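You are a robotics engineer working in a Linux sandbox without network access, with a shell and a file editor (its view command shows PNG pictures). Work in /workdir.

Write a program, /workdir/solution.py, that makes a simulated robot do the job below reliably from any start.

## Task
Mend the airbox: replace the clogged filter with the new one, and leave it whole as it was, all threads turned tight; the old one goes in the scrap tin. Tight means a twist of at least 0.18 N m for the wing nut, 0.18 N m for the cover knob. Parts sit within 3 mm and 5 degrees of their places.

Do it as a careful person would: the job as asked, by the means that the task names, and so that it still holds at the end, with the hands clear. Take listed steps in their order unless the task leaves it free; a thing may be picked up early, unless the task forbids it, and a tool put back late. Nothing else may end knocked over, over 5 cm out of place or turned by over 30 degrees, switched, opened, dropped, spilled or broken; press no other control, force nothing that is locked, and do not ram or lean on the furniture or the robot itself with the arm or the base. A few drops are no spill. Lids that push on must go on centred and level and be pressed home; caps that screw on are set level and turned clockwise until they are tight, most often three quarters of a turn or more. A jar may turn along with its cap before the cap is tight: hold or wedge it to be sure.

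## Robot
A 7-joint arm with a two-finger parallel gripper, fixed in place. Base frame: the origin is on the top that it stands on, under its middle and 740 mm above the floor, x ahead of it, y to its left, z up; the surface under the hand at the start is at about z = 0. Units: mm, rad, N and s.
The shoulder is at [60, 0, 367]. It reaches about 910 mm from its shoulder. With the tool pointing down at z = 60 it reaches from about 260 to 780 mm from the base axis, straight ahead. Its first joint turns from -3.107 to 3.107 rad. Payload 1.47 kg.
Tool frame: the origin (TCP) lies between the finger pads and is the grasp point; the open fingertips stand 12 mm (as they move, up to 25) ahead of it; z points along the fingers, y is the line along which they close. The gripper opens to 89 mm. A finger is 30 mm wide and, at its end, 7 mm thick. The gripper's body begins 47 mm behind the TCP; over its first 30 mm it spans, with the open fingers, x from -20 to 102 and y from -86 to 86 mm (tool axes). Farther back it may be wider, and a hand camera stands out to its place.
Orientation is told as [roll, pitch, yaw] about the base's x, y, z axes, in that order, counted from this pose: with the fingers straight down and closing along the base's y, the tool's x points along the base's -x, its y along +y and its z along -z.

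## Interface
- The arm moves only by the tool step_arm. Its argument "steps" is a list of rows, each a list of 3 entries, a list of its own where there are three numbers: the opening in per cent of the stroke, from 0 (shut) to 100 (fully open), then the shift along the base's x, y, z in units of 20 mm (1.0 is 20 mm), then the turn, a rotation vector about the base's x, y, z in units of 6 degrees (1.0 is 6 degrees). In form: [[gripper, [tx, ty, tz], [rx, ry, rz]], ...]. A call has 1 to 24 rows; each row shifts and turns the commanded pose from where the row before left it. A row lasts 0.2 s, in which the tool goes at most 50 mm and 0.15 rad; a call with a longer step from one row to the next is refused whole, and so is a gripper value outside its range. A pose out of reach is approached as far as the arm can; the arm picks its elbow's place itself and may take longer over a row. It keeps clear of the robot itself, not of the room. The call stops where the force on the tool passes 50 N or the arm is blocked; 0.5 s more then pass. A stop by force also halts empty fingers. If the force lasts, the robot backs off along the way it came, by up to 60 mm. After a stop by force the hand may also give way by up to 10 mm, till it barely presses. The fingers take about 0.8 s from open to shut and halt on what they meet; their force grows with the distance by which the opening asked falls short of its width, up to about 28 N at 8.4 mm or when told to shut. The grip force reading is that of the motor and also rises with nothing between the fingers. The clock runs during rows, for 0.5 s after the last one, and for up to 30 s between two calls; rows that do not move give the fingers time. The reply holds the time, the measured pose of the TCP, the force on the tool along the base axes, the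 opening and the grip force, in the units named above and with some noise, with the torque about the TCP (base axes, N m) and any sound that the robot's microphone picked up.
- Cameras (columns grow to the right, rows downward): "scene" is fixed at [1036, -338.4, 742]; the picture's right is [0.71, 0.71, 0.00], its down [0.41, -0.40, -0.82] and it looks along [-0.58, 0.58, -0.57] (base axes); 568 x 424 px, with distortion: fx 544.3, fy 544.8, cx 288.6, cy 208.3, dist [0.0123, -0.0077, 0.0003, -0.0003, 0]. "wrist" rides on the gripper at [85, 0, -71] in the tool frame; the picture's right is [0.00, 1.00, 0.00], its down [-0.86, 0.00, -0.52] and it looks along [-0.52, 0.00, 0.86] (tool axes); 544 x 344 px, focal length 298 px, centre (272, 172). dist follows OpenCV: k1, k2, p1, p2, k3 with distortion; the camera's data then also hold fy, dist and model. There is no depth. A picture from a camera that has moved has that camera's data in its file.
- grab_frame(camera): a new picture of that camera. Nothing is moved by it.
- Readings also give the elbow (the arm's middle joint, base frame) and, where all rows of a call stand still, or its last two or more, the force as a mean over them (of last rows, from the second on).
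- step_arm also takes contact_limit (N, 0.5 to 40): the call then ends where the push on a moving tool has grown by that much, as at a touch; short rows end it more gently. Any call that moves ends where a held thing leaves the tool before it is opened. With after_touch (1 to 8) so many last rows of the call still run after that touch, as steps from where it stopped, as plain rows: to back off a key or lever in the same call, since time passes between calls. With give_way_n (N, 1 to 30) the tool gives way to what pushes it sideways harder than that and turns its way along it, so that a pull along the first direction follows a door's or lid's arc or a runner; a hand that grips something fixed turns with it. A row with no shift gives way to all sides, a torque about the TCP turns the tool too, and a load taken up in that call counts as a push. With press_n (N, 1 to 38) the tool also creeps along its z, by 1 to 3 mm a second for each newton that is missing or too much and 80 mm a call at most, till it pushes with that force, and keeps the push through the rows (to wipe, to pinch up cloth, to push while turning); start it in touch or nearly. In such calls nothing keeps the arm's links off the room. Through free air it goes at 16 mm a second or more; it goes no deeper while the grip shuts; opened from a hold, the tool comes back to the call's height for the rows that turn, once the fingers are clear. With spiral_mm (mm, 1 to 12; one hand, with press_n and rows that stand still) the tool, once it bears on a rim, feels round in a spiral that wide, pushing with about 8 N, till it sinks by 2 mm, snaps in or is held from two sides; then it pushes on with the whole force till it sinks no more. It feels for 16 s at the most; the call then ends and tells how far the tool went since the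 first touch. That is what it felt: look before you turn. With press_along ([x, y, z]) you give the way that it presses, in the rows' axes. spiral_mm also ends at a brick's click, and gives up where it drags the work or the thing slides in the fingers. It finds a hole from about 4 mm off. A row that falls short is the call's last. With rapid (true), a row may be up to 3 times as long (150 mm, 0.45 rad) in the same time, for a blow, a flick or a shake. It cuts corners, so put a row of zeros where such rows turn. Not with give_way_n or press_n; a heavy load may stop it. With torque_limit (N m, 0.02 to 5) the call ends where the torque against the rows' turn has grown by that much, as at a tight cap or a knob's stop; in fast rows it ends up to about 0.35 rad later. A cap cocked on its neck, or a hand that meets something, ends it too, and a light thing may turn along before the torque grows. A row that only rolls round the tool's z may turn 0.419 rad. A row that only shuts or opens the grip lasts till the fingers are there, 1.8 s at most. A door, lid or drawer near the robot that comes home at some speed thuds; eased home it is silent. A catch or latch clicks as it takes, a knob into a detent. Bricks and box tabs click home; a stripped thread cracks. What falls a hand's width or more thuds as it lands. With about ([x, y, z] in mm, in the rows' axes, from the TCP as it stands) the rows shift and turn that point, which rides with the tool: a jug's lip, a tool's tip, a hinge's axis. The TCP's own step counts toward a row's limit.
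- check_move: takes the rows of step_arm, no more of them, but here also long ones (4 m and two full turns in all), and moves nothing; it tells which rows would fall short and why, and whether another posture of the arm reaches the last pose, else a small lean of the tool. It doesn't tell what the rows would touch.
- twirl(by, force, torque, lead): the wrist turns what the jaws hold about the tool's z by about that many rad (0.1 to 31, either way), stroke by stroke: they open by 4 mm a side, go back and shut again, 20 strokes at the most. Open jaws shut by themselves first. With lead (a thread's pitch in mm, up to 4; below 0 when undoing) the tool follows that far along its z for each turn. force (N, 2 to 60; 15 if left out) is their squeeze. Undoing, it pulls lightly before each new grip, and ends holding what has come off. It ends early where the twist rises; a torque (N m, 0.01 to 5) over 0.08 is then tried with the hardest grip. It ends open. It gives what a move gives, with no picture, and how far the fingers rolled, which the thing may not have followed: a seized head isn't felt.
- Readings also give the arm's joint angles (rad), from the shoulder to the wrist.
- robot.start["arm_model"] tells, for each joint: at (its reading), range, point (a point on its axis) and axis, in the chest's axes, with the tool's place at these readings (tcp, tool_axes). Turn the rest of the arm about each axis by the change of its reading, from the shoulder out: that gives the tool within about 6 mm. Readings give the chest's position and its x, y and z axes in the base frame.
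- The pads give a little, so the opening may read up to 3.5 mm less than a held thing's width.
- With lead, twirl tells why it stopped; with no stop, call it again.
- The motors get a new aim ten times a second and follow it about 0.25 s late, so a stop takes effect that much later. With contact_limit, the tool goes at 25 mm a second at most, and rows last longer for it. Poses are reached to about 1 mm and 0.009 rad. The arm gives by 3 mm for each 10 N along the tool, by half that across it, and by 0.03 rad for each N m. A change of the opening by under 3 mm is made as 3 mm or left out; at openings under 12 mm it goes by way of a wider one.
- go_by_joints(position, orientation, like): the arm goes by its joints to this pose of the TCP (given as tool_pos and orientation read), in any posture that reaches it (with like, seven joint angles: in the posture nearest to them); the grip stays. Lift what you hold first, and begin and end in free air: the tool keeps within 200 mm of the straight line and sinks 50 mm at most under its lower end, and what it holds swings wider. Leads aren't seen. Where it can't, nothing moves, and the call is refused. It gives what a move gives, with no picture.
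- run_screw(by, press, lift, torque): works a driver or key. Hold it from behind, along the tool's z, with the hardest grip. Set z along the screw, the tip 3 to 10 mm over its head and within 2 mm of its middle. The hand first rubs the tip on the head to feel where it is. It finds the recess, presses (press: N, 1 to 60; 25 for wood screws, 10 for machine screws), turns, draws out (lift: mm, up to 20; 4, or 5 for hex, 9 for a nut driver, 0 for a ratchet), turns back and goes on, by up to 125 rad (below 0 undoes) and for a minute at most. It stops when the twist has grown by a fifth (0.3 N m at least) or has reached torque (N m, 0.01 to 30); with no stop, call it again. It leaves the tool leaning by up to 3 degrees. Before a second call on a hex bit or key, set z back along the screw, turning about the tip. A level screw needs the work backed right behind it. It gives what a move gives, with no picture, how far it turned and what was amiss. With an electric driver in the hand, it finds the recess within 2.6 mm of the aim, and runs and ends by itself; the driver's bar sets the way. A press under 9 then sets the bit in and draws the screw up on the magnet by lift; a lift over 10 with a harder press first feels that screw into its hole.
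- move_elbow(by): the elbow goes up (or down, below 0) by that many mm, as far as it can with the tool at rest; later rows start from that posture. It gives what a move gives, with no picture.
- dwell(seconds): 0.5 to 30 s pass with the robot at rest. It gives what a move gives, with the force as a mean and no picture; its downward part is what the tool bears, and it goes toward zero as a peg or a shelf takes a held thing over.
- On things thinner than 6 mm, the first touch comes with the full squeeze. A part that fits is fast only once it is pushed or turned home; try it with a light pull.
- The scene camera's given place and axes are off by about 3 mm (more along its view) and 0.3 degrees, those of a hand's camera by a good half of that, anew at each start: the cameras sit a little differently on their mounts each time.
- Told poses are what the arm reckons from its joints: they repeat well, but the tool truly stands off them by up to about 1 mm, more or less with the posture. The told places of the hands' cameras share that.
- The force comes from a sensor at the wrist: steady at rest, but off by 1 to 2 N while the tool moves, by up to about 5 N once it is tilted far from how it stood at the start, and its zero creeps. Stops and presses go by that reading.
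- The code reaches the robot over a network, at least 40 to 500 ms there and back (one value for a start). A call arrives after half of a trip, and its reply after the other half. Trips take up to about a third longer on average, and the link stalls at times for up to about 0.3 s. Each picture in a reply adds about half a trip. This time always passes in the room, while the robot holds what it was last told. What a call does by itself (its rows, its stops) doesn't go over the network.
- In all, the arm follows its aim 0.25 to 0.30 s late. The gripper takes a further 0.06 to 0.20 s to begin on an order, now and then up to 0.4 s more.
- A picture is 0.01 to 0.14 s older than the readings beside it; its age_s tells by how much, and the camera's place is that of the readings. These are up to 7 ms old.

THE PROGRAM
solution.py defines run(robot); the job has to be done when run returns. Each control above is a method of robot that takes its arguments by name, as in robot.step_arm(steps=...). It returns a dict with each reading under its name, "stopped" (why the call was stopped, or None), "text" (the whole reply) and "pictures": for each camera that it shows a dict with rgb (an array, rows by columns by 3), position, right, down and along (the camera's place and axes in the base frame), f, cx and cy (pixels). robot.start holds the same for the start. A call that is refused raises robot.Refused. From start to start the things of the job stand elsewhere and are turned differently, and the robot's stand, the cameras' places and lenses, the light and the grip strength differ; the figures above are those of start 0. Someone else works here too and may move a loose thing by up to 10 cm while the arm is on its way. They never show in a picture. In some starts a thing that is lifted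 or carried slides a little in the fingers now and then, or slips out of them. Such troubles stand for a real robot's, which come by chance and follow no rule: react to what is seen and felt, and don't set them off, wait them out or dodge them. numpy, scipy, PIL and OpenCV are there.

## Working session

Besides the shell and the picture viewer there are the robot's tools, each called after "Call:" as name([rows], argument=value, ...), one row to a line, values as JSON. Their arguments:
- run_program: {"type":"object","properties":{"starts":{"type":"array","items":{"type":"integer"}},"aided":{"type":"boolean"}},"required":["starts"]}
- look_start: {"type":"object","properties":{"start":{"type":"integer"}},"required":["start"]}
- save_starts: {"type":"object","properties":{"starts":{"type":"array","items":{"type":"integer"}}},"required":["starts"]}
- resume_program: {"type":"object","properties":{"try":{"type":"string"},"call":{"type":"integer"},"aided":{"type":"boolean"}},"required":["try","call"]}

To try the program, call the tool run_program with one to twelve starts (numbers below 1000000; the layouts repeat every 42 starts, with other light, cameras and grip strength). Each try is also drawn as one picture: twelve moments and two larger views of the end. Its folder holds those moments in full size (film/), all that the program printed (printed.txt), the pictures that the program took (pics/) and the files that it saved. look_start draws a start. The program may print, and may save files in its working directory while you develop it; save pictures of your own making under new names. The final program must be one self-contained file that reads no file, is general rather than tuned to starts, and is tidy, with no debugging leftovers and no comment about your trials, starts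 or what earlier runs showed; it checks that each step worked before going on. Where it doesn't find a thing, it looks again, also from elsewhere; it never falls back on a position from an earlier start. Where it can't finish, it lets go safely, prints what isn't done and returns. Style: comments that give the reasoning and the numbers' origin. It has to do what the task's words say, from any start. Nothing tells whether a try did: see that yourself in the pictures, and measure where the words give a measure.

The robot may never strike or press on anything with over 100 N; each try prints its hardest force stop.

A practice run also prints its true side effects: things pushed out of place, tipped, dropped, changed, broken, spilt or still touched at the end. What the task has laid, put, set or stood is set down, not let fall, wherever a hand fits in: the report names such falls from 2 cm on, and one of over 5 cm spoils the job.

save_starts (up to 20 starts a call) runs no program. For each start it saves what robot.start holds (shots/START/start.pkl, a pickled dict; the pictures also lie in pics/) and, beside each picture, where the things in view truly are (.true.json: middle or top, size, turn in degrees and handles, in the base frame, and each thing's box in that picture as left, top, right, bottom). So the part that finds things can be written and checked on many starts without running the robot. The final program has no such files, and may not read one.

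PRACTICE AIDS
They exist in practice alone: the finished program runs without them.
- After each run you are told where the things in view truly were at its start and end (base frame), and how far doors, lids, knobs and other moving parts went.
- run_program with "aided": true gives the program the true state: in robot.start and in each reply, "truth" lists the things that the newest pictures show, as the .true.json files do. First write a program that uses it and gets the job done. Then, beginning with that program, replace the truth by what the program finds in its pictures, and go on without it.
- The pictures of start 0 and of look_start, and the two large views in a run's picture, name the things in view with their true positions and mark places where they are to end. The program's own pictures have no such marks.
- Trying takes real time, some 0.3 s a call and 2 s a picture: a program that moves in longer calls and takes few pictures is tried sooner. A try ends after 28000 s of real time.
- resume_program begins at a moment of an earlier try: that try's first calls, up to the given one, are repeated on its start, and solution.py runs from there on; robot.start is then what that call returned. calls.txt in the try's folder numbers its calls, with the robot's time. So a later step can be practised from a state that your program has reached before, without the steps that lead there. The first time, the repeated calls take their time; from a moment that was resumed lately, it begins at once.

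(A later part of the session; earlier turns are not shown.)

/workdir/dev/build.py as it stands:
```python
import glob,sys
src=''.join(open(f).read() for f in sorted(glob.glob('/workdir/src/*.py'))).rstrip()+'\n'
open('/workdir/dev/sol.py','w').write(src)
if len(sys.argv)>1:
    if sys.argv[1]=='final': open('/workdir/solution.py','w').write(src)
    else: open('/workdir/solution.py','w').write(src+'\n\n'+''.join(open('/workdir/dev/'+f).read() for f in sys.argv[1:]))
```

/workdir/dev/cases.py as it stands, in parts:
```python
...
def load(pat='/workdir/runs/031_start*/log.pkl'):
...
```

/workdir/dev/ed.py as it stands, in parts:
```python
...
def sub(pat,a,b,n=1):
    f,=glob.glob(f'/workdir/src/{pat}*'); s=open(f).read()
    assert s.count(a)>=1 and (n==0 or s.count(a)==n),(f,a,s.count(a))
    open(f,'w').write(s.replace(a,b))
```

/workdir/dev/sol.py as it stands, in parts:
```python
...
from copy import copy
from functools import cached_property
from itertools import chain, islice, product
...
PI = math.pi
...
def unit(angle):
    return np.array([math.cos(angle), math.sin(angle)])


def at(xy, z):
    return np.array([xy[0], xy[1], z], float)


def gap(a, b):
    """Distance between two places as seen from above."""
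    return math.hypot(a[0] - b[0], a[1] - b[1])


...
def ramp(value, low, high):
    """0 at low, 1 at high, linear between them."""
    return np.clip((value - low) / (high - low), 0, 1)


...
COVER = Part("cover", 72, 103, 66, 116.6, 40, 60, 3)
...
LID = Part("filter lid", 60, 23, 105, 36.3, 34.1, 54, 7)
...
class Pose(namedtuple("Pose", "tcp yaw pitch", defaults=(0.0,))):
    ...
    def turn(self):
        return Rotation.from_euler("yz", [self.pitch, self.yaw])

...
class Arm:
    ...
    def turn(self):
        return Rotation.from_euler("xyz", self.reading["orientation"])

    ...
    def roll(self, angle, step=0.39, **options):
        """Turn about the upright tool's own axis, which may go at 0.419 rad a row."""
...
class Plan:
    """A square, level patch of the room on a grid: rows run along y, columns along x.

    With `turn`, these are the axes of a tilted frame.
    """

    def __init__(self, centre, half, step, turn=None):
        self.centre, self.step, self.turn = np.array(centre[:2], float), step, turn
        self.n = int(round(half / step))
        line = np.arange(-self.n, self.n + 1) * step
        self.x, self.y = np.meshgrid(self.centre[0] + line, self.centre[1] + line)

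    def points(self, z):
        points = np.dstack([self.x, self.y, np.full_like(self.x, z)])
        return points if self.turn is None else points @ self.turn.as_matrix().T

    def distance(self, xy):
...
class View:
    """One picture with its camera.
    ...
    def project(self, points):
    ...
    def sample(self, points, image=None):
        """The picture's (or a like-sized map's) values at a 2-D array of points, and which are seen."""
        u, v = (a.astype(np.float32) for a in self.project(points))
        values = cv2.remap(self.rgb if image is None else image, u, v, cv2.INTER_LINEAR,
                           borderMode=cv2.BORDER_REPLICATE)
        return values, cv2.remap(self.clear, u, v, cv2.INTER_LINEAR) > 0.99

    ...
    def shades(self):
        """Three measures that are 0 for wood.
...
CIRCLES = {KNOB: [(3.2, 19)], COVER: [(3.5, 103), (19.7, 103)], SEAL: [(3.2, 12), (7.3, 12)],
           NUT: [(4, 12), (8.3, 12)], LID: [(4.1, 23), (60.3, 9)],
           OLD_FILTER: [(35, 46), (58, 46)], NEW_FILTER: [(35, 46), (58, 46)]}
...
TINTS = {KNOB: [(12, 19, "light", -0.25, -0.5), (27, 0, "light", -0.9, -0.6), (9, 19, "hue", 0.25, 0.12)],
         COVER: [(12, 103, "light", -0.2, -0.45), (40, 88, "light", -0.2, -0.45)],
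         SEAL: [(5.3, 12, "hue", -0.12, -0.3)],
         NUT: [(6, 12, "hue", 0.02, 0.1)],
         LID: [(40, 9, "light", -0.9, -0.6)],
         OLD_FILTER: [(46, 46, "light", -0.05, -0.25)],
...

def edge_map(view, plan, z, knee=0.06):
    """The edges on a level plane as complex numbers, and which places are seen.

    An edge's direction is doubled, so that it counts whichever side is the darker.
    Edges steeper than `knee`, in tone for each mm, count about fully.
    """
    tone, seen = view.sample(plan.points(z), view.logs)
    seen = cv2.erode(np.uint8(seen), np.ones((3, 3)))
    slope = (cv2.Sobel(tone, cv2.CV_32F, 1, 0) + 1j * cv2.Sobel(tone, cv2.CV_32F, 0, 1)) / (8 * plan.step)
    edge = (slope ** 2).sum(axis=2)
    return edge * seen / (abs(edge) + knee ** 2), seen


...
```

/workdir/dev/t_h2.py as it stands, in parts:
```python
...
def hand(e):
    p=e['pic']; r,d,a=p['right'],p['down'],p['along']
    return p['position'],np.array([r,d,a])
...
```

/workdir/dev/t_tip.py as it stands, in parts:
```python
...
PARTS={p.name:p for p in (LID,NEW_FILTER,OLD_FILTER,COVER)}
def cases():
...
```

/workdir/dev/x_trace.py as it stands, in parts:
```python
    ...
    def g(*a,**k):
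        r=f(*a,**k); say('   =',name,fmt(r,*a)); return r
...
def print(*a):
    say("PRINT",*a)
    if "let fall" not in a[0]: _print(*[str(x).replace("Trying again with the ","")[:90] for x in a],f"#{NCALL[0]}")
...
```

View /tmp/a.png

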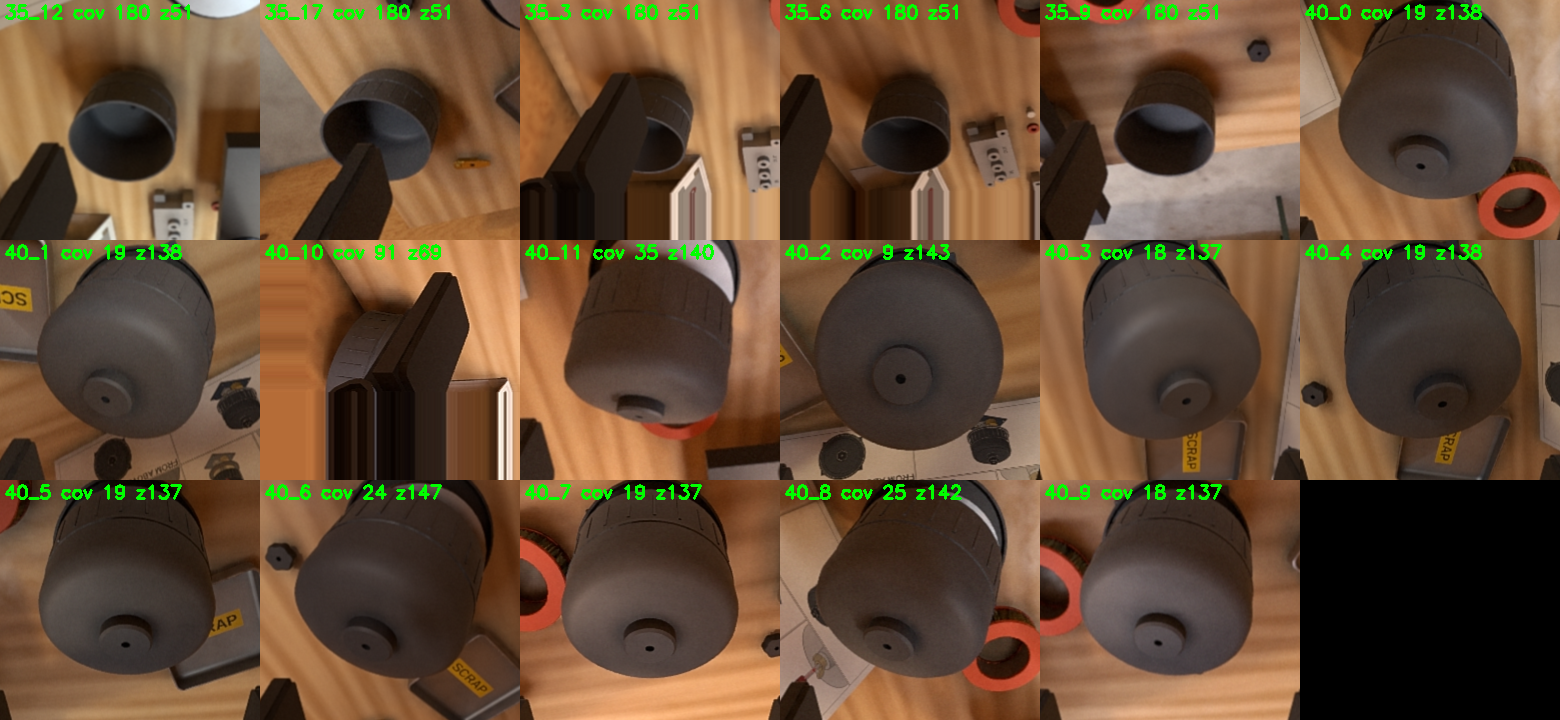

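```bash
cd /workdir/dev && cp lean.py lean_old.py && cat > lean.py <<'E'
from sol import *
Lean = namedtuple("Lean", "top normal")
FACES = {**CIRCLES, LID: CIRCLES[LID] + [(17, 23)], COVER: CIRCLES[COVER]}
def edges(view, blur):
    tone = cv2.GaussianBlur(view.logs, (0, 0), blur)
    slope = (cv2.Sobel(tone, cv2.CV_32F, 1, 0) + 1j * cv2.Sobel(tone, cv2.CV_32F, 0, 1)) / 8
    edge = (slope ** 2).sum(axis=2)
    edge /= abs(edge) + (KNEE / math.hypot(blur, 1)) ** 2
    return np.dstack([edge.real, edge.imag])
KNEE=0.05
def lean_scores(views, maps, part, tops, normals, n=16, parts=False):
    across = np.cross(normals, [0.6, 0, -0.8]); across /= np.linalg.norm(across, axis=1, keepdims=True)
    angles = np.arange(n)[:, None] * 2 * PI / n
    spokes = np.cos(angles) * across[:, None] + np.sin(angles) * np.cross(normals, across)[:, None]
    def circle(radius, z): return (tops + (z - part.height) * normals)[:, None] + radius * spokes
    facing = [((v.origin - tops) * normals).sum(axis=1) > 0.3 * np.linalg.norm(v.origin - tops, axis=1) for v in views]
    def mean(samples):
        return (sum((x * seen).mean(axis=1) * f for (x, seen), f in zip(samples, facing))
                / np.maximum(sum(seen.mean(axis=1) * f for (_, seen), f in zip(samples, facing)), 1))
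    def on_edge(view, edge, points):
        u, v = view.project(points); p = u + 1j * v
        way = (np.roll(p, 1, 1) - np.roll(p, -1, 1)) ** 2
        e, seen = view.sample(points, edge)
        return -(e[..., 0] * way.real + e[..., 1] * way.imag) / (abs(way) + 1e-9), seen
    def darker(view, radius, z):
        (inner, _), (outer, seen) = (view.sample(circle(r, z), view.shades["light"]) for r in (radius / 3, radius + 3))
        return np.sort(outer, axis=1)[:, 2:3] - inner, seen
    terms = []
    for radius, z in FACES[part]:
        if radius < 5:
            terms.append(ramp(mean([darker(v, radius, z) for v in views]), 0, 0.8))
        else:
            terms.append(ramp(mean([on_edge(v, e, circle(radius, z)) for v, e in zip(views, maps)]), 0, 1))
    for radius, z, shade, fails, passes in TINTS[part]:
        S = [v.sample(circle(radius, z), v.shades[shade]) for v in views]
        terms.append(ramp(mean([(ramp(t, fails, passes), seen) for t, seen in S]), 0.1, 0.8))
    if parts: return np.array(terms).T
    return np.prod(np.array(terms) + 0.02, axis=0)
def lean_of(views, part, xy, axis, N=300000, seed=0):
    rng = np.random.default_rng(seed)
    tilt, az = PI / 2 * np.sqrt(rng.random(N)) * (1.05 if part.radius==58 else 0.6), rng.uniform(0, 2 * PI, N)
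    normals = np.c_[np.sin(tilt) * np.cos(az), np.sin(tilt) * np.sin(az), np.cos(tilt)]
    high = rng.random(N) < 0.5
    middle = np.where(high[:, None], at(axis, 0) + rng.uniform([-70, -70, 30], [70, 70, 140], (N, 3)), at(xy, 0) + rng.uniform([-220, -220, 0], [220, 220, 8], (N, 3)))
    middle[:, 2] += part.radius * np.sin(tilt) + part.height / 2 * np.cos(tilt)
    tops = middle + part.height / 2 * normals
    for blur, keep, rounds in ((3, 3000, 10), (2, 600, 25), (1, 120, 40), (0.5, 30, 40)):
        maps = [edges(v, blur) for v in views]
        scores = np.concatenate([lean_scores(views, maps, part, tops[i:i + 20000], normals[i:i + 20000]) for i in range(0, len(tops), 20000)])
        best = np.argsort(-scores)[:keep]
        tops, normals, scores = tops[best], normals[best], scores[best]
        for _ in range(rounds):
            t = tops + rng.normal(0, 0.8 * blur, tops.shape)
            n = normals + rng.normal(0, 0.025 * blur, tops.shape); n /= np.linalg.norm(n, axis=1, keepdims=True)
            s = lean_scores(views, maps, part, t, n)
            better = s > scores
            tops[better], normals[better], scores[better] = t[better], n[better], s[better]
    o = np.argsort(-scores)
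    return scores[o], tops[o], normals[o], lean_scores(views, maps, part, tops[o], normals[o], parts=True)
E
cat > t_lean.py <<'E'
from t_tip import *; from lean import *; import time,sys
from multiprocessing import Pool
cv2.setNumThreads(1)
def job(a):
    s,p,t,V,axis=a
    c=np.array(t['centre']); t0=time.time(); S,T,Nn,P=lean_of(V,p,V[0].hand[0][:2],axis)
    R=[(round(float(f),2),round(np.linalg.norm(tp-n*p.height/2-c)),round(math.degrees(math.acos(n[2])))) for f,tp,n in zip(S,T,Nn)]
    print(s,p.name,t['tilt'],round(c[2]),f'r{gap(c,axis):.0f} {time.time()-t0:.0f}s',R[0],P[0].round(2),'wrong',max([r for r in R if r[1]>15],default=None),flush=True)
sel=sys.argv[1]
Pool(2).map(job,[a for a in cases() if sel in a[1].name and not(a[1].radius==58 and min(a[2]["tilt"],180-a[2]["tilt"])<2 and a[2]["centre"][2]<30)],1)
E
export OMP_NUM_THREADS=1 OPENBLAS_NUM_THREADS=1; timeout 550 python3 t_lean.py cover
```

```text
35_12 cover 180 51 r262 6s (0.05, 273, 35) [0.26 0.43 1.   0.38] wrong (0.05, 297, 49)
35_17 cover 180 51 r296 6s (0.1, 329, 44) [0.22 0.71 1.   0.54] wrong (0.1, 329, 44)
35_3 cover 180 51 r427 6s (0.05, 450, 57) [0.93 0.28 0.82 0.21] wrong (0.05, 475, 43)
35_6 cover 180 51 r389 7s (0.05, 401, 69) [0.29 0.27 1.   0.57] wrong (0.05, 463, 29)
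35_9 cover 180 51 r287 7s (0.28, 85, 38) [0.84 0.29 1.   1.  ] wrong (0.28, 85, 38)
40_0 cover 19 138 r13 6s (0.62, 5, 16) [1.   0.57 1.   1.  ] wrong (0.6, 61, 60)
40_1 cover 19 138 r12 7s (0.72, 3, 19) [1.   0.66 1.   1.  ] wrong (0.53, 18, 42)
40_10 cover 91 69 r479 6s (0.11, 453, 41) [0.28 0.42 1.   0.77] wrong (0.11, 453, 41)
40_2 cover 9 143 r1 6s (0.66, 3, 11) [1.   0.61 1.   1.  ] wrong None
40_11 cover 35 140 r50 7s (0.59, 8, 29) [1.   0.53 1.   1.  ] wrong (0.44, 16, 38)
40_3 cover 18 137 r17 6s (0.75, 3, 16) [1.   0.69 1.   1.  ] wrong None
40_4 cover 19 138 r13 6s (0.73, 3, 18) [1.   0.67 1.   1.  ] wrong None
40_5 cover 19 137 r17 6s (0.59, 7, 20) [1.   0.53 1.   1.  ] wrong (0.51, 21, 9)
40_6 cover 24 147 r34 7s (0.58, 5, 20) [1.   0.53 1.   1.  ] wrong (0.56, 16, 10)
40_7 cover 19 137 r14 7s (0.58, 4, 20) [1.   0.53 1.   1.  ] wrong (0.53, 21, 11)
40_8 cover 25 142 r28 7s (0.61, 3, 23) [1.   0.55 1.   1.  ] wrong (0.56, 17, 7)
40_9 cover 18 137 r18 7s (0.59, 5, 18) [1.   0.53 1.   1.  ] wrong (0.51, 29, 15)
```

```bash
cd /workdir/dev && python3 - <<'E'
s=open('lean.py').read()
s=s.replace('KNEE=0.05','KNEE=0.05\nTINTS[COVER]=[(12, 103, "light", -0.2, -0.45), (69, 66, "light", -0.2, -0.45), (69, 20, "light", -0.2, -0.45)]')
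s=s.replace("for t, seen in S]), 0.1, 0.8))","for t, seen in S]), 0.3, 1))").replace("for v in views]), 0, 0.8))","for v in views]), 0, 1.5))")
open('lean.py','w').write(s)
E
export OMP_NUM_THREADS=1 OPENBLAS_NUM_THREADS=1; timeout 550 python3 t_lean.py cover;  timeout 400 python3 t_lean.py filter
```

```text
35_12 cover 180 51 r262 7s (0.02, 45, 57) [0.03 0.27 1.   1.   0.99] wrong (0.02, 57, 52)
35_17 cover 180 51 r296 7s (0.03, 281, 34) [0.13 0.18 0.99 0.98 0.86] wrong (0.03, 281, 34)
35_3 cover 180 51 r427 6s (0.01, 77, 78) [0.01 0.28 1.   1.   0.87] wrong (0.01, 123, 79)
35_6 cover 180 51 r389 7s (0.01, 79, 86) [0.   0.48 1.   1.   0.68] wrong (0.01, 98, 76)
35_9 cover 180 51 r287 6s (0.04, 42, 33) [0.17 0.21 1.   0.78 1.  ] wrong (0.04, 42, 33)
40_0 cover 19 138 r13 7s (0.6, 3, 17) [0.99 0.53 1.   1.   1.  ] wrong None
40_1 cover 19 138 r12 7s (0.54, 2, 18) [0.78 0.62 1.   1.   1.  ] wrong None
40_10 cover 91 69 r479 6s (0.01, 583, 53) [0.27 0.26 0.47 0.45 0.46] wrong (0.01, 627, 36)
40_2 cover 9 143 r1 6s (0.64, 1, 9) [1.   0.57 1.   1.   1.  ] wrong None
40_11 cover 35 140 r50 7s (0.43, 4, 32) [0.83 0.48 1.   0.98 0.98] wrong None
40_3 cover 18 137 r17 7s (0.56, 2, 17) [0.79 0.64 1.   1.   1.  ] wrong None
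40_4 cover 19 138 r13 7s (0.57, 2, 18) [0.84 0.6  1.   1.   1.  ] wrong None
40_5 cover 19 137 r17 7s (0.52, 3, 17) [1.   0.5  1.   0.97 0.96] wrong None
40_6 cover 24 147 r34 7s (0.49, 6, 17) [0.95 0.46 1.   1.   1.  ] wrong None
40_7 cover 19 137 r14 7s (0.56, 3, 16) [1.   0.5  1.   0.99 0.99] wrong None
40_8 cover 25 142 r28 7s (0.54, 4, 21) [0.97 0.49 1.   1.   1.  ] wrong None
40_9 cover 18 137 r18 7s (0.49, 3, 20) [1.   0.49 0.98 0.96 0.95] wrong None
35_10 clogged filter 79 126 r51 5s (0.79, 3, 77) [0.83 0.89 1.  ] wrong (0.66, 21, 76)
35_10 filter lid 9 16 r120 7s (0.41, 3, 5) [1.   0.72 0.54 0.95] wrong None
35_12 filter lid 78 59 r89 7s (0.02, 146, 61) [0.56 0.27 0.25 0.41] wrong (0.02, 146, 61)
35_12 clogged filter 161 40 r247 5s (0.88, 3, 20) [0.91 0.9  1.  ] wrong None
35_13 filter lid 51 144 r40 7s (0.34, 2, 54) [0.97 0.62 0.5  1.  ] wrong (0.11, 33, 71)
35_14 filter lid 45 45 r108 7s (0.23, 2, 46) [0.69 0.74 0.39 1.  ] wrong (0.06, 22, 64)
35_14 clogged filter 161 40 r216 5s (0.87, 4, 19) [0.9 0.9 1. ] wrong None
35_14 new filter 90 58 r124 6s (0.79, 6, 94) [0.95 0.79 1.   0.96] wrong (0.78, 16, 95)
35_15 filter lid 75 59 r87 7s (0.03, 109, 10) [0.64 0.04 0.8  1.  ] wrong (0.03, 109, 10)
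35_15 clogged filter 22 43 r134 5s (0.6, 2, 24) [0.81 0.87 0.79] wrong None
35_15 new filter 54 132 r56 6s (0.94, 1, 54) [0.95 0.91 1.   1.  ] wrong None
35_17 filter lid 180 12 r248 7s (0.05, 2, 11) [0.59 0.82 0.08 1.  ] wrong (0.05, 29, 6)
35_19 clogged filter 92 84 r190 5s (0.67, 7, 89) [0.71 0.88 1.  ] wrong (0.57, 21, 91)
35_19 filter lid 78 60 r87 7s (0.03, 79, 47) [0.89 0.07 0.36 0.98] wrong (0.03, 106, 12)
35_3 clogged filter 78 126 r53 5s (0.81, 2, 75) [0.85 0.9  1.  ] wrong (0.58, 20, 76)
35_3 filter lid 177 12 r214 8s (0.11, 1, 10) [0.63 0.72 0.21 1.  ] wrong (0.06, 38, 37)
35_4 filter lid 180 12 r230 8s (0.1, 2, 15) [0.72 0.77 0.15 1.  ] wrong (0.07, 125, 12)
35_4 new filter 7 96 r16 6s (1.0, 2, 7) [0.97 0.96 1.   1.  ] wrong None
35_6 filter lid 180 12 r259 7s (0.05, 140, 52) [0.81 0.15 0.35 0.98] wrong (0.05, 143, 52)
35_6 new filter 165 37 r234 6s (0.98, 5, 17) [0.95 0.95 1.   1.  ] wrong None
35_8 filter lid 180 12 r178 7s (0.11, 2, 8) [0.58 0.76 0.2  1.  ] wrong (0.04, 34, 35)
35_9 filter lid 175 13 r206 7s (0.11, 3, 9) [0.53 0.71 0.25 1.  ] wrong (0.04, 25, 10)
35_9 clogged filter 18 39 r148 5s (0.81, 3, 16) [0.92 0.82 1.  ] wrong None
35_9 new filter 2 97 r23 6s (0.98, 2, 3) [0.95 0.95 1.   1.  ] wrong None
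34_49 new filter 42 54 r130 6s (0.99, 2, 40) [0.96 0.96 1.   1.  ] wrong None
39_96 clogged filter 90 57 r249 5s (0.34, 37, 80) [0.53 0.62 0.93] wrong (0.34, 37, 80)
```

```bash
cd /workdir && cp -r src dev/src_038 && cat dev/ed.py && python3 - <<'E'
import sys; sys.path.insert(0,'dev')
from ed import sub
sub('20','''    """A square, level patch of the room on a grid: rows run along y, columns along x.

    With `turn`, these are the axes of a tilted frame.
    """

    def __init__(self, centre, half, step, turn=None):
        self.centre, self.step, self.turn = np.array(centre[:2], float), step, turn
''','''    """A square, level patch of the room on a grid: rows run along y, columns along x."""

    def __init__(self, centre, half, step):
        self.centre, self.step = np.array(centre[:2], float), step
''')
sub('20','''        points = np.dstack([self.x, self.y, np.full_like(self.x, z)])
        return points if self.turn is None else points @ self.turn.as_matrix().T
''','''        return np.dstack([self.x, self.y, np.full_like(self.x, z)])
''')
sub('30','''         COVER: [(12, 103, "light", -0.2, -0.45), (40, 88, "light", -0.2, -0.45)],
''','''         COVER: [(radius, z, "light", -0.2, -0.45) for radius, z in ((12, 103), (69, 66), (69, 20))],
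''')
sub('30','''def edge_map(view, plan, z, knee=0.06):
    """The edges on a level plane as complex numbers, and which places are seen.

    An edge's direction is doubled, so that it counts whichever side is the darker.
    Edges steeper than `knee`, in tone for each mm, count about fully.
    """
    tone, seen = view.sample(plan.points(z), view.logs)
    seen = cv2.erode(np.uint8(seen), np.ones((3, 3)))
    slope = (cv2.Sobel(tone, cv2.CV_32F, 1, 0) + 1j * cv2.Sobel(tone, cv2.CV_32F, 0, 1)) / (8 * plan.step)
    edge = (slope ** 2).sum(axis=2)
    return edge * seen / (abs(edge) + knee ** 2), seen
''','''def edges(tone, knee):
    """A picture's edges as complex numbers; those steeper than `knee`, in tone for each cell, count about fully.

    An edge's direction is doubled, so that it counts whichever side is the darker.
    """
    slope = (cv2.Sobel(tone, cv2.CV_32F, 1, 0) + 1j * cv2.Sobel(tone, cv2.CV_32F, 0, 1)) / 8
    edge = (slope ** 2).sum(axis=2)
    return edge / (abs(edge) + knee ** 2)


def edge_map(view, plan, z, knee=0.06):
    """The edges on a level plane, with the knee given for each mm, and which places are seen."""
    tone, seen = view.sample(plan.points(z), view.logs)
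    seen = cv2.erode(np.uint8(seen), np.ones((3, 3)))
    return edges(tone, knee * plan.step) * seen, seen
''')
open('src/35_fallen.py','a').write('''# The wide parts come to lean on things, at any angle.
Lean = namedtuple("Lean", "top normal")  # the middle of the part's top, and its axis
LID_BOSS = (17, 23)  # a circle as in CIRCLES; without it the lid looks much the same upside down


def lean_scores(views, edge_maps, part, tops, normals):
    """How well each of many leans fits a wide part: its circles, hole and shades, in the views that face it."""
    across = np.cross(normals, [0.6, 0, -0.8])
    across /= np.linalg.norm(across, axis=1, keepdims=True)
    spokes = np.stack([math.cos(a) * across + math.sin(a) * np.cross(normals, across)
                       for a in np.arange(16) * PI / 8], axis=1)
    facing = [((v.origin - tops) * normals).sum(axis=1) > 0.3 * np.linalg.norm(v.origin - tops, axis=1) for v in views]

    def circle(radius, z):
        return (tops + (z - part.height) * normals)[:, None] + radius * spokes

    def mean(samples):
        total, count = sum(f * np.mean([value * seen, seen], axis=2) for (value, seen), f in zip(samples, facing))
        return total / np.maximum(count, 1)

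    def rim(view, edge_map, radius, z):
        u, v = view.project(circle(radius, z))
        tangent = np.roll(u + 1j * v, 1, axis=1) - np.roll(u + 1j * v, -1, axis=1)
        edge, seen = view.sample(circle(radius, z), edge_map)
        return -((edge @ [1, 1j]) * np.exp(-2j * np.angle(tangent))).real, seen

    def hole(view, _, radius, z):
        (inner, _), (outer, seen) = (view.sample(circle(r, z), view.shades["light"]) for r in (radius / 3, radius + 3))
        return (np.sort(outer)[:, 2:3] - inner) / 1.5, seen

    def tint(view, radius, z, shade, fails, passes):
        tone, seen = view.sample(circle(radius, z), view.shades[shade])
        return ramp(tone, fails, passes), seen

    fits = [mean((hole if radius < 5 else rim)(*pair, radius, z) for pair in zip(views, edge_maps))
            for radius, z in CIRCLES[part] + [LID_BOSS] * (part is LID)]
    fits += [ramp(mean(tint(view, *circle_tint) for view in views), 0.3, 1) for circle_tint in TINTS[part]]
    return np.prod(np.clip(fits, 0, 1) + 0.02, axis=0)


def lean_of(views, part, xy, reach):
    """How well a wide part within reach of xy fits at best, and its lean.

    Random leans, half of them resting on the bench and half on something higher, are thinned
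    out and improved by random steps, on pictures that are less and less blurred.
    """
    random, count = np.random.default_rng(0), 400000
    tilts, azimuths = 1.65 * np.sqrt(random.random(count)), random.uniform(-PI, PI, count)
    normals = np.c_[np.sin(tilts) * np.cos(azimuths), np.sin(tilts) * np.sin(azimuths), np.cos(tilts)]
    lowest = random.uniform(-130, 130, count).clip(min=0)
    tops = np.c_[xy + random.uniform(-reach, reach, (count, 2)),
                 lowest + part.radius * np.sin(tilts) + part.height * np.cos(tilts)]
    for blur, keep, rounds in ((3, 3000, 15), (2, 600, 30), (1, 120, 40), (0.5, 30, 40)):
        maps = [edges(cv2.GaussianBlur(view.logs, (0, 0), blur), 0.05 / math.hypot(blur, 1)) for view in views]
        score = partial(lean_scores, views, [np.dstack([m.real, m.imag]) for m in maps], part)
        scores = np.concatenate([*map(score, np.array_split(tops, 20), np.array_split(normals, 20))])
        best = np.argsort(-scores)[:keep]
        tops, normals, scores = tops[best], normals[best], scores[best]
        for _ in range(rounds):
            shifted, turned = random.normal(tops, 0.8 * blur), random.normal(normals, 0.025 * blur)
            turned /= np.linalg.norm(turned, axis=1, keepdims=True)
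            tried = score(shifted, turned)
            better = tried > scores
            tops[better], normals[better], scores[better] = shifted[better], turned[better], tried[better]
    best = np.argmax(scores)
    return scores[best], Lean(tops[best], normals[best])


''')
sub('10','from functools import cached_property','from functools import cached_property, partial')
E
python3 dev/build.py; cd dev; cat > t_lean.py <<'E'
from t_tip import *; import time,sys
from multiprocessing import Pool
cv2.setNumThreads(1)
def job(a):
    s,p,t,V,axis=a
    c=np.array(t['centre']); t0=time.time(); f,(tp,n)=lean_of(V,p,V[0].hand[0][:2],340)
    f2,(tp2,n2)=lean_of(V,p,tp[:2],60)
    R=lambda f,tp,n:(round(float(f),2),round(np.linalg.norm(tp-n*p.height/2-c)),round(math.degrees(math.acos(n[2]))))
    print(s,p.name,t['tilt'],round(c[2]),f'r{gap(c,axis):.0f} {time.time()-t0:.0f}s',R(f,tp,n),R(f2,tp2,n2),flush=True)
sel=sys.argv[1]
Pool(2).map(job,[a for a in cases() if sel in a[1].name and not(a[1].radius==58 and min(a[2]["tilt"],180-a[2]["tilt"])<2 and a[2]["centre"][2]<30)],1)
E
export OMP_NUM_THREADS=1 OPENBLAS_NUM_THREADS=1; timeout 570 python3 t_lean.py ''
```

```text
import glob
def sub(pat,a,b,n=1):
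    f,=glob.glob(f'/workdir/src/{pat}*'); s=open(f).read()
    assert s.count(a)>=1 and (n==0 or s.count(a)==n),(f,a,s.count(a))
    open(f,'w').write(s.replace(a,b))
35_10 filter lid 9 16 r120 13s (0.76, 3, 6) (0.77, 2, 8)
35_10 clogged filter 79 126 r51 15s (0.78, 6, 78) (0.79, 5, 76)
35_12 filter lid 78 59 r89 13s (0.08, 4, 76) (0.13, 130, 99)
35_12 cover 180 51 r262 17s (0.04, 31, 81) (0.04, 60, 78)
35_13 filter lid 51 144 r40 13s (0.79, 2, 52) (0.8, 2, 51)
35_12 clogged filter 161 40 r247 16s (0.88, 4, 20) (0.88, 4, 20)
35_14 filter lid 45 45 r108 13s (0.54, 3, 44) (0.56, 1, 45)
35_14 clogged filter 161 40 r216 16s (0.87, 3, 19) (0.87, 4, 19)
35_14 new filter 90 58 r124 18s (0.79, 7, 95) (0.79, 7, 95)
35_15 filter lid 75 59 r87 14s (0.23, 5, 75) (0.24, 1, 74)
35_15 clogged filter 22 43 r134 16s (0.6, 2, 25) (0.6, 3, 25)
35_15 new filter 54 132 r56 19s (0.94, 1, 54) (0.94, 1, 54)
35_17 filter lid 180 12 r248 14s (0.63, 4, 12) (0.64, 5, 12)
35_17 cover 180 51 r296 18s (0.05, 479, 66) (0.06, 513, 71)
35_19 filter lid 78 60 r87 14s (0.25, 8, 78) (0.27, 3, 77)
35_19 clogged filter 92 84 r190 17s (0.65, 12, 93) (0.73, 2, 90)
35_3 filter lid 177 12 r214 13s (0.5, 1, 10) (0.5, 1, 10)
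35_3 cover 180 51 r427 17s (0.07, 328, 83) (0.07, 328, 83)
35_4 filter lid 180 12 r230 12s (0.64, 2, 13) (0.64, 2, 14)
35_3 clogged filter 78 126 r53 15s (0.79, 7, 77) (0.82, 2, 76)
35_4 new filter 7 96 r16 16s (1.0, 3, 7) (1.01, 2, 7)
35_6 cover 180 51 r389 16s (0.02, 22, 86) (0.02, 24, 87)
35_6 filter lid 180 12 r259 12s (0.67, 3, 12) (0.69, 5, 12)
35_6 new filter 165 37 r234 16s (0.98, 5, 18) (0.98, 5, 17)
35_8 filter lid 180 12 r178 12s (0.5, 2, 9) (0.5, 2, 9)
35_9 cover 180 51 r287 16s (0.08, 6, 54) (0.08, 10, 59)
35_9 filter lid 175 13 r206 12s (0.46, 5, 9) (0.46, 5, 8)
35_9 clogged filter 18 39 r148 16s (0.82, 4, 16) (0.82, 4, 15)
35_9 new filter 2 97 r23 18s (0.98, 2, 2) (0.98, 3, 2)
40_0 cover 19 138 r13 19s (0.52, 3, 15) (0.59, 3, 17)
40_1 cover 19 138 r12 19s (0.32, 21, 10) (0.55, 2, 18)
40_10 cover 91 69 r479 19s (0.04, 495, 59) (0.05, 491, 54)
40_11 cover 35 140 r50 20s (0.4, 5, 33) (0.43, 3, 32)
40_2 cover 9 143 r1 19s (0.63, 2, 9) (0.64, 4, 6)
40_3 cover 18 137 r17 19s (0.3, 19, 4) (0.56, 2, 17)
40_4 cover 19 138 r13 18s (0.54, 6, 13) (0.57, 3, 16)
40_5 cover 19 137 r17 17s (0.51, 4, 15) (0.52, 3, 16)
40_6 cover 24 147 r34 19s (0.48, 5, 18) (0.49, 5, 19)
40_7 cover 19 137 r14 18s (0.55, 4, 17) (0.55, 4, 16)
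40_8 cover 25 142 r28 19s (0.22, 24, 39) (0.54, 3, 22)
40_9 cover 18 137 r18 19s (0.49, 3, 20) (0.49, 2, 20)
34_49 new filter 42 54 r130 20s (0.99, 2, 41) (0.99, 1, 41)
39_96 clogged filter 90 57 r249 18s (0.45, 3, 86) (0.47, 4, 86)
```

```bash
cd /workdir/dev; cat > t_col.py <<'E'
from t_tip import *; import time,sys
from multiprocessing import Pool
cv2.setNumThreads(1)
def job(a):
    s,p,t,V,axis=a; p=PARTS[p.name]
    c=np.array(t['centre']); f,(tp,n)=lean_of(V,p,c[:2],30)
    if p is LID: print(s,p.name,t['tilt'],round(f,2),round(math.degrees(math.acos(n[2]))),flush=True); return
    a=np.cross(n,[.6,0,-.8]); a/=np.linalg.norm(a); P=np.array([[tp+46*(math.cos(k)*a+math.sin(k)*np.cross(n,a)) for k in np.arange(32)*PI/16]])
    F=[v for v in V if (v.origin-tp)@n>0.3*np.linalg.norm(v.origin-tp)]
    out=[]
    for sh in ('light','hue','black'):
        x=np.concatenate([(lambda r:r[0][r[1]])(v.sample(P,v.shades[sh])) for v in F]); out.append(np.percentile(x,[20,50,80]).round(2).tolist())
    x=np.concatenate([(lambda r:r[0][r[1]])(v.sample(P,v.tone)) for v in F])
    print(s,p.name[:3],t['tilt'],round(f,2),*out,np.median(x,0).round(2),flush=True)
Pool(2).map(job,[a for a in cases() if a[1] is not COVER],1)
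E
export OMP_NUM_THREADS=1 OPENBLAS_NUM_THREADS=1; timeout 570 python3 t_col.py | sort -k2,2
```

```text
35_10 clo 79 0.79 [-0.84, -0.81, -0.77] [-0.22, -0.2, -0.17] [-0.3, -0.19, -0.03] [-0.81 -0.43 -0.67]
35_12 clo 161 0.88 [-0.84, -0.74, -0.67] [-0.22, -0.19, -0.17] [-0.21, -0.1, 0.01] [-0.74 -0.39 -0.54]
35_14 clo 161 0.87 [-0.78, -0.7, -0.62] [-0.22, -0.18, -0.16] [-0.3, -0.21, -0.07] [-0.7  -0.41 -0.61]
35_15 clo 22 0.6 [-0.52, -0.36, -0.16] [-0.16, -0.13, -0.09] [0.28, 0.42, 0.55] [-0.36 -0.04  0.27]
35_17 clo 180 0.88 [-0.84, -0.73, -0.66] [-0.21, -0.2, -0.18] [-0.3, -0.11, 0.03] [-0.73 -0.39 -0.56]
35_19 clo 92 0.73 [-1.01, -0.85, -0.78] [-0.18, -0.16, -0.14] [0.01, 0.18, 0.39] [-0.85 -0.28 -0.33]
35_3 clo 78 0.82 [-0.91, -0.84, -0.8] [-0.21, -0.18, -0.16] [-0.28, -0.17, -0.0] [-0.84 -0.42 -0.67]
35_4 clo 180 0.9 [-0.81, -0.73, -0.64] [-0.2, -0.18, -0.17] [-0.4, -0.15, 0.06] [-0.73 -0.4  -0.62]
35_6 clo 180 0.92 [-0.65, -0.52, -0.46] [-0.2, -0.19, -0.18] [-0.31, -0.17, 0.12] [-0.52 -0.36 -0.47]
35_8 clo 0 0.89 [-0.8, -0.75, -0.7] [-0.22, -0.21, -0.19] [-0.17, 0.06, 0.22] [-0.75 -0.35 -0.41]
35_9 clo 18 0.82 [-0.59, -0.53, -0.47] [-0.22, -0.2, -0.18] [-0.15, 0.01, 0.17] [-0.53 -0.31 -0.31]
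39_96 clo 90 0.47 [-1.01, -0.77, -0.68] [-0.15, -0.12, -0.08] [-0.38, -0.2, 0.11] [-0.77 -0.35 -0.69]
35_10 filter lid 9 0.41 6
35_12 filter lid 78 0.02 88
35_13 filter lid 51 0.34 54
35_14 filter lid 45 0.23 44
35_15 filter lid 75 0.08 75
35_17 filter lid 180 0.05 11
35_19 filter lid 78 0.06 78
35_3 filter lid 177 0.11 10
35_4 filter lid 180 0.1 14
35_6 filter lid 180 0.05 15
35_8 filter lid 180 0.11 8
35_9 filter lid 175 0.11 9
34_49 new 42 1.0 [0.16, 0.28, 0.33] [-0.32, -0.31, -0.31] [-1.18, -1.12, -1.0] [ 0.28 -0.64 -0.95]
35_12 new 180 1.0 [-0.07, 0.03, 0.16] [-0.4, -0.38, -0.36] [-0.64, -0.56, -0.5] [ 0.03 -0.57 -0.51]
35_14 new 90 0.79 [-0.45, -0.39, -0.32] [-0.3, -0.29, -0.27] [-1.12, -0.99, -0.56] [-0.39 -0.71 -1.19]
35_15 new 54 0.94 [-0.02, 0.04, 0.08] [-0.32, -0.31, -0.3] [-0.98, -0.95, -0.88] [ 0.04 -0.63 -0.92]
35_17 new 180 1.0 [0.05, 0.11, 0.18] [-0.37, -0.36, -0.35] [-0.64, -0.55, -0.47] [ 0.11 -0.53 -0.48]
35_19 new 180 0.97 [-0.24, 0.04, 0.15] [-0.37, -0.35, -0.33] [-1.01, -0.59, -0.42] [ 0.04 -0.54 -0.52]
35_4 new 7 1.01 [-0.01, 0.03, 0.07] [-0.36, -0.35, -0.33] [-0.86, -0.71, -0.53] [ 0.03 -0.59 -0.69]
35_6 new 165 0.98 [0.07, 0.23, 0.29] [-0.36, -0.34, -0.32] [-0.78, -0.58, -0.45] [ 0.23 -0.5  -0.44]
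35_8 new 180 1.0 [-0.09, 0.0, 0.07] [-0.38, -0.38, -0.37] [-0.67, -0.53, -0.49] [ 0.   -0.58 -0.57]
35_9 new 2 0.98 [0.11, 0.16, 0.19] [-0.35, -0.33, -0.32] [-1.06, -0.93, -0.76] [ 0.16 -0.63 -0.84]
```

```bash
cd /workdir/dev; cat > t_col2.py <<'E'
import pickle,glob,numpy as np
from sol import *
R={'new filter':[],'clogged filter':[]}
for f in sorted(glob.glob('/workdir/runs/03[467]_start*/log.pkl')+glob.glob('/workdir/runs/040_start*/log.pkl')):
    L=pickle.load(open(f,'rb')); wood=L[-1].get('wood'); per={k:[] for k in R}
    for e in L:
        if e['cam']!='wrist' or 'mount' not in e: continue
        v=None
        for t in e['truth']:
            if t['name'] in R and t['centre'][2]<30 and t['tilt']==0:
                v=v or View(e['pic'],L[-1]['mount'],(e['tcp'],e['axes'],e['width']),wood)
                P=np.array([[np.array(t['centre'])+at(46*unit(k),23) for k in np.arange(32)*PI/16]])
                (h,s),(l,_)=v.sample(P,v.shades['hue']),v.sample(P,v.shades['light'])
                if s.mean()>0.9 and gap(t['centre'],v.origin)<0.9*v.origin[2]: per[t['name']].append((np.median(h[s]),np.median(l[s])))
    for k in R:
        if per[k]: R[k].append(np.r_[np.median(per[k],0),np.max(per[k],0),np.min(per[k],0)])
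for k in R:
    a=np.array(R[k]); print(k,len(a),'per start median/max/min of (hue, light); percentiles 0,5,50,95,100'); print(np.percentile(a,[0,5,50,95,100],axis=0).round(2).T)
E
timeout 500 python3 t_col2.py
```

```text
new filter 48 per start median/max/min of (hue, light); percentiles 0,5,50,95,100
[[-0.37 -0.36 -0.34 -0.32 -0.31]
 [-0.05 -0.03  0.11  0.21  0.27]
 [-0.36 -0.35 -0.32 -0.28 -0.02]
 [ 0.    0.08  0.17  0.32  0.36]
 [-0.38 -0.38 -0.35 -0.34 -0.32]
 [-0.56 -0.2   0.02  0.12  0.2 ]]
clogged filter 36 per start median/max/min of (hue, light); percentiles 0,5,50,95,100
[[-0.22 -0.21 -0.2  -0.18 -0.16]
 [-0.89 -0.83 -0.7  -0.55 -0.41]
 [-0.22 -0.21 -0.2  -0.15 -0.11]
 [-0.87 -0.81 -0.68 -0.48 -0.39]
 [-0.22 -0.22 -0.2  -0.19 -0.17]
 [-0.92 -0.92 -0.73 -0.55 -0.41]]
```

```bash
cd /workdir/dev; cat > t_w.py <<'E'
import re,glob,collections,numpy as np
W=collections.defaultdict(list)
for f in sorted(glob.glob('/workdir/runs/03[4679]_start*/log.txt')):
    step=None; seq=[]
    for l in open(f):
        m=re.match(r'> (take_off|put_on|scrap|fit) (.*?) #',l)
        if m: step=m[1]+' '+m[2]; seq=[]
        m=re.match(r'\s+#(\d+) \d+ step n\d+ g(\d+) .* w:([\d.]+)',l)
        if m and step:
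            if m[2]=='0': seq.append(float(m[3]))
            elif seq:
                if len(seq)>4 and not (('nut' in step or 'knob' in step) and 'torque' in l): W[step].append((seq[0],seq[1],min(seq),seq[-1],f[14:25]))
                seq=[]
for k,v in W.items():
    a=np.array([x[:4] for x in v]); print(k,len(a),'close',np.percentile(a[:,0],[0,5,50,95,100]),'min',np.percentile(a[:,2],[0,5,10,50,100]).round(1))
    if 'filter' in k and 'lid' not in k: print('   ',sorted([x for x in v if x[2]<25.5],key=lambda x:x[2]))
E
python3 t_w.py; cd ..; grep -n -B14 "cover does not go on" runs/033_start18/log.txt | cut -c1-200 | sed 's/ q:\[[^]]*\]//'
```

```text
take_off cover knob 39 close [33.1 33.1 34.4 34.6 34.6] min [33.1 33.1 33.1 34.4 34.6]
take_off cover 39 close [38.2  38.29 40.   40.   40.1 ] min [38.2 38.3 38.4 40.  40.1]
take_off seal 39 close [12.2 14.7 14.8 15.1 15.1] min [12.2 14.7 14.7 14.8 15.1]
take_off wing nut 39 close [16.3 16.3 16.4 16.8 16.8] min [16.3 16.3 16.3 16.4 16.8]
take_off filter lid 39 close [32.7  32.79 33.8  34.1  34.1 ] min [32.7 32.8 32.8 33.8 34.1]
scrap clogged filter 39 close [26.4 26.4 27.9 28.4 28.5] min [21.6 26.1 26.3 27.6 28.4]
    [(28.4, 21.6, 21.6, 21.6, '039_start96')]
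fit new filter 39 close [26.   26.38 27.7  28.1  28.2 ] min [20.7 26.  26.2 27.5 28.2]
    [(27.1, 24.4, 20.7, 20.7, '036_start56')]
put_on filter lid 37 close [32.6 32.7 33.9 34.1 34.1] min [32.6 32.7 32.7 33.9 34.1]
put_on wing nut 74 close [16.3 16.3 16.8 16.8 16.8] min [16.3 16.3 16.3 16.5 16.8]
put_on seal 37 close [11.9  11.98 12.3  12.56 12.8 ] min [11.9 12.  12.  12.3 12.8]
put_on cover 37 close [38.3  38.4  40.   40.12 40.2 ] min [38.3 38.4 38.4 40.  40.2]
put_on cover knob 79 close [33.1 33.1 34.4 34.6 35.7] min [32.8 33.1 33.1 33.3 35.7]
1101-  #905 1446 step n1 g67 d[0.3,0.9,0.1] r[-0.0,-0.0,0.0]  p:[71.2,-551.2,148.5] o:[0.002,0.002,-0.262] F:[0.4,0.1,-0.2] T:[-0.02,0.05,0.0] w:60.1 g:0.0 q:[-1.339,0.522,-0.23,1.894,0.166,0.747,1.74
1102-  #906 1448 step n7 g67 d[0.0,0.0,-32.0] r[-0.0,-0.0,0.0] contac=4 p:[71.5,-551.1,116.3] o:[0.002,0.002,-0.262] F:[0.4,0.7,-0.2] T:[-0.12,0.04,0.01] w:60.1 g:0.0 q:[-1.344,0.586,-0.22,1.897,0.192
1103-  #907 1450 step n1 g0 d[0.0,0.0,0.0] r[0.0,0.0,0.0]  p:[71.5,-551.0,116.5] o:[0.002,0.002,-0.262] mF:[0.5,0.5,-0.13] T:[0.04,0.09,0.02] w:38.4 g:27.6 q:[-1.344,0.586,-0.22,1.899,0.192,0.679,1.72
1104->> slide_on #907
1105-  #908 1452 step n7 g0 d[0.0,0.0,197.5] r[0.0,0.0,0.0]  p:[71.2,-551.1,313.7] o:[0.0,0.0,-0.264] F:[0.0,0.5,-1.6] T:[-0.07,-0.02,0.0] w:38.4 g:28.0
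1106-  #909 1454 step n8 g0 d[219.7,20.6,0.0] r[0.0,0.0,0.0]  p:[291.1,-530.7,314.1] o:[-0.002,0.0,-0.264] F:[0.7,0.2,-1.4] T:[-0.05,0.09,0.0] w:38.4 g:27.6
1107-  #910 1460 step n24 g0 d[0.0,0.0,-70.6] r[0.0,-0.0,0.0] contac=4 p:[291.2,-530.7,243.7] o:[-0.002,0.0,-0.264] F:[0.5,0.3,-1.8] T:[-0.04,0.04,0.0] w:38.4 g:28.1 q:[-1.045,0.443,-0.134,1.7,0.066,1
1108-  #911 1463 step n19 g0 d[0.0,0.0,-55.9] r[0.0,-0.0,0.0] contac=4 p:[291.1,-530.9,212.1] o:[-0.002,0.0,-0.264] F:[0.6,0.5,-1.9] T:[-0.08,0.06,-0.01] w:38.4 g:28.2 q:[-1.04,0.487,-0.14,1.731,0.08,
1109-  #912 1467 step n2 g0 d[0.0,0.0,0.0] r[0.0,0.0,0.0] press_=8,spiral=4,press_=[0, 0, -1] p:[291.3,-530.4,188.5] o:[-0.004,0.002,-0.264] mF:[-0.19,1.26,2.05] T:[0.01,0.07,0.0] w:38.4 g:27.5 q:[-1.
1110-  #913 1468 step n1 g0 d[0.0,0.0,-0.9] r[0.0,-0.0,-0.0] contac=4 p:[291.3,-530.4,188.5] o:[-0.004,0.002,-0.265] F:[0.4,0.4,-0.2] T:[0.01,0.08,-0.01] w:38.4 g:27.5 q:[-1.033,0.52,-0.145,1.754,0.08
1111-  #914 1470 step n6 g0 d[0.0,0.0,-9.0] r[0.0,0.0,0.0] contac=3 p:[291.3,-530.6,188.5] o:[-0.004,0.0,-0.264] F:[0.2,0.8,-1.0] T:[-0.14,0.0,0.01] w:38.4 g:27.5 q:[-1.033,0.52,-0.145,1.754,0.093,0.8
1112-  #915 1476 step n2 g0 d[0.0,0.0,0.0] r[0.0,0.0,0.0] press_=8,spiral=4,press_=[0, 0, -1] p:[290.0,-529.1,187.9] o:[-0.008,-0.019,-0.267] mF:[-0.89,2.13,5.76] T:[-0.24,0.04,-0.04] w:38.4 g:27.6 q:
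1113-  #916 1477 step n1 g0 d[0.0,0.0,-0.3] r[0.01,-0.0,0.0] contac=4 p:[290.2,-529.4,188.3] o:[-0.003,-0.018,-0.269] F:[0.7,-0.2,0.5] T:[-0.24,0.09,-0.01] w:38.4 g:28.3 q:[-1.033,0.51,-0.15,1.773,0.1
1114-  #917 1478 step n6 g0 d[0.0,0.0,-9.0] r[0.0,0.0,0.0] contac=3 p:[290.2,-529.3,188.1] o:[-0.005,-0.02,-0.267] F:[0.3,0.3,-0.1] T:[-0.16,0.01,0.01] w:38.4 g:28.2 q:[-1.033,0.508,-0.15,1.778,0.113,
1115:PRINT Trying again with the cover: the cover does not go on.
```

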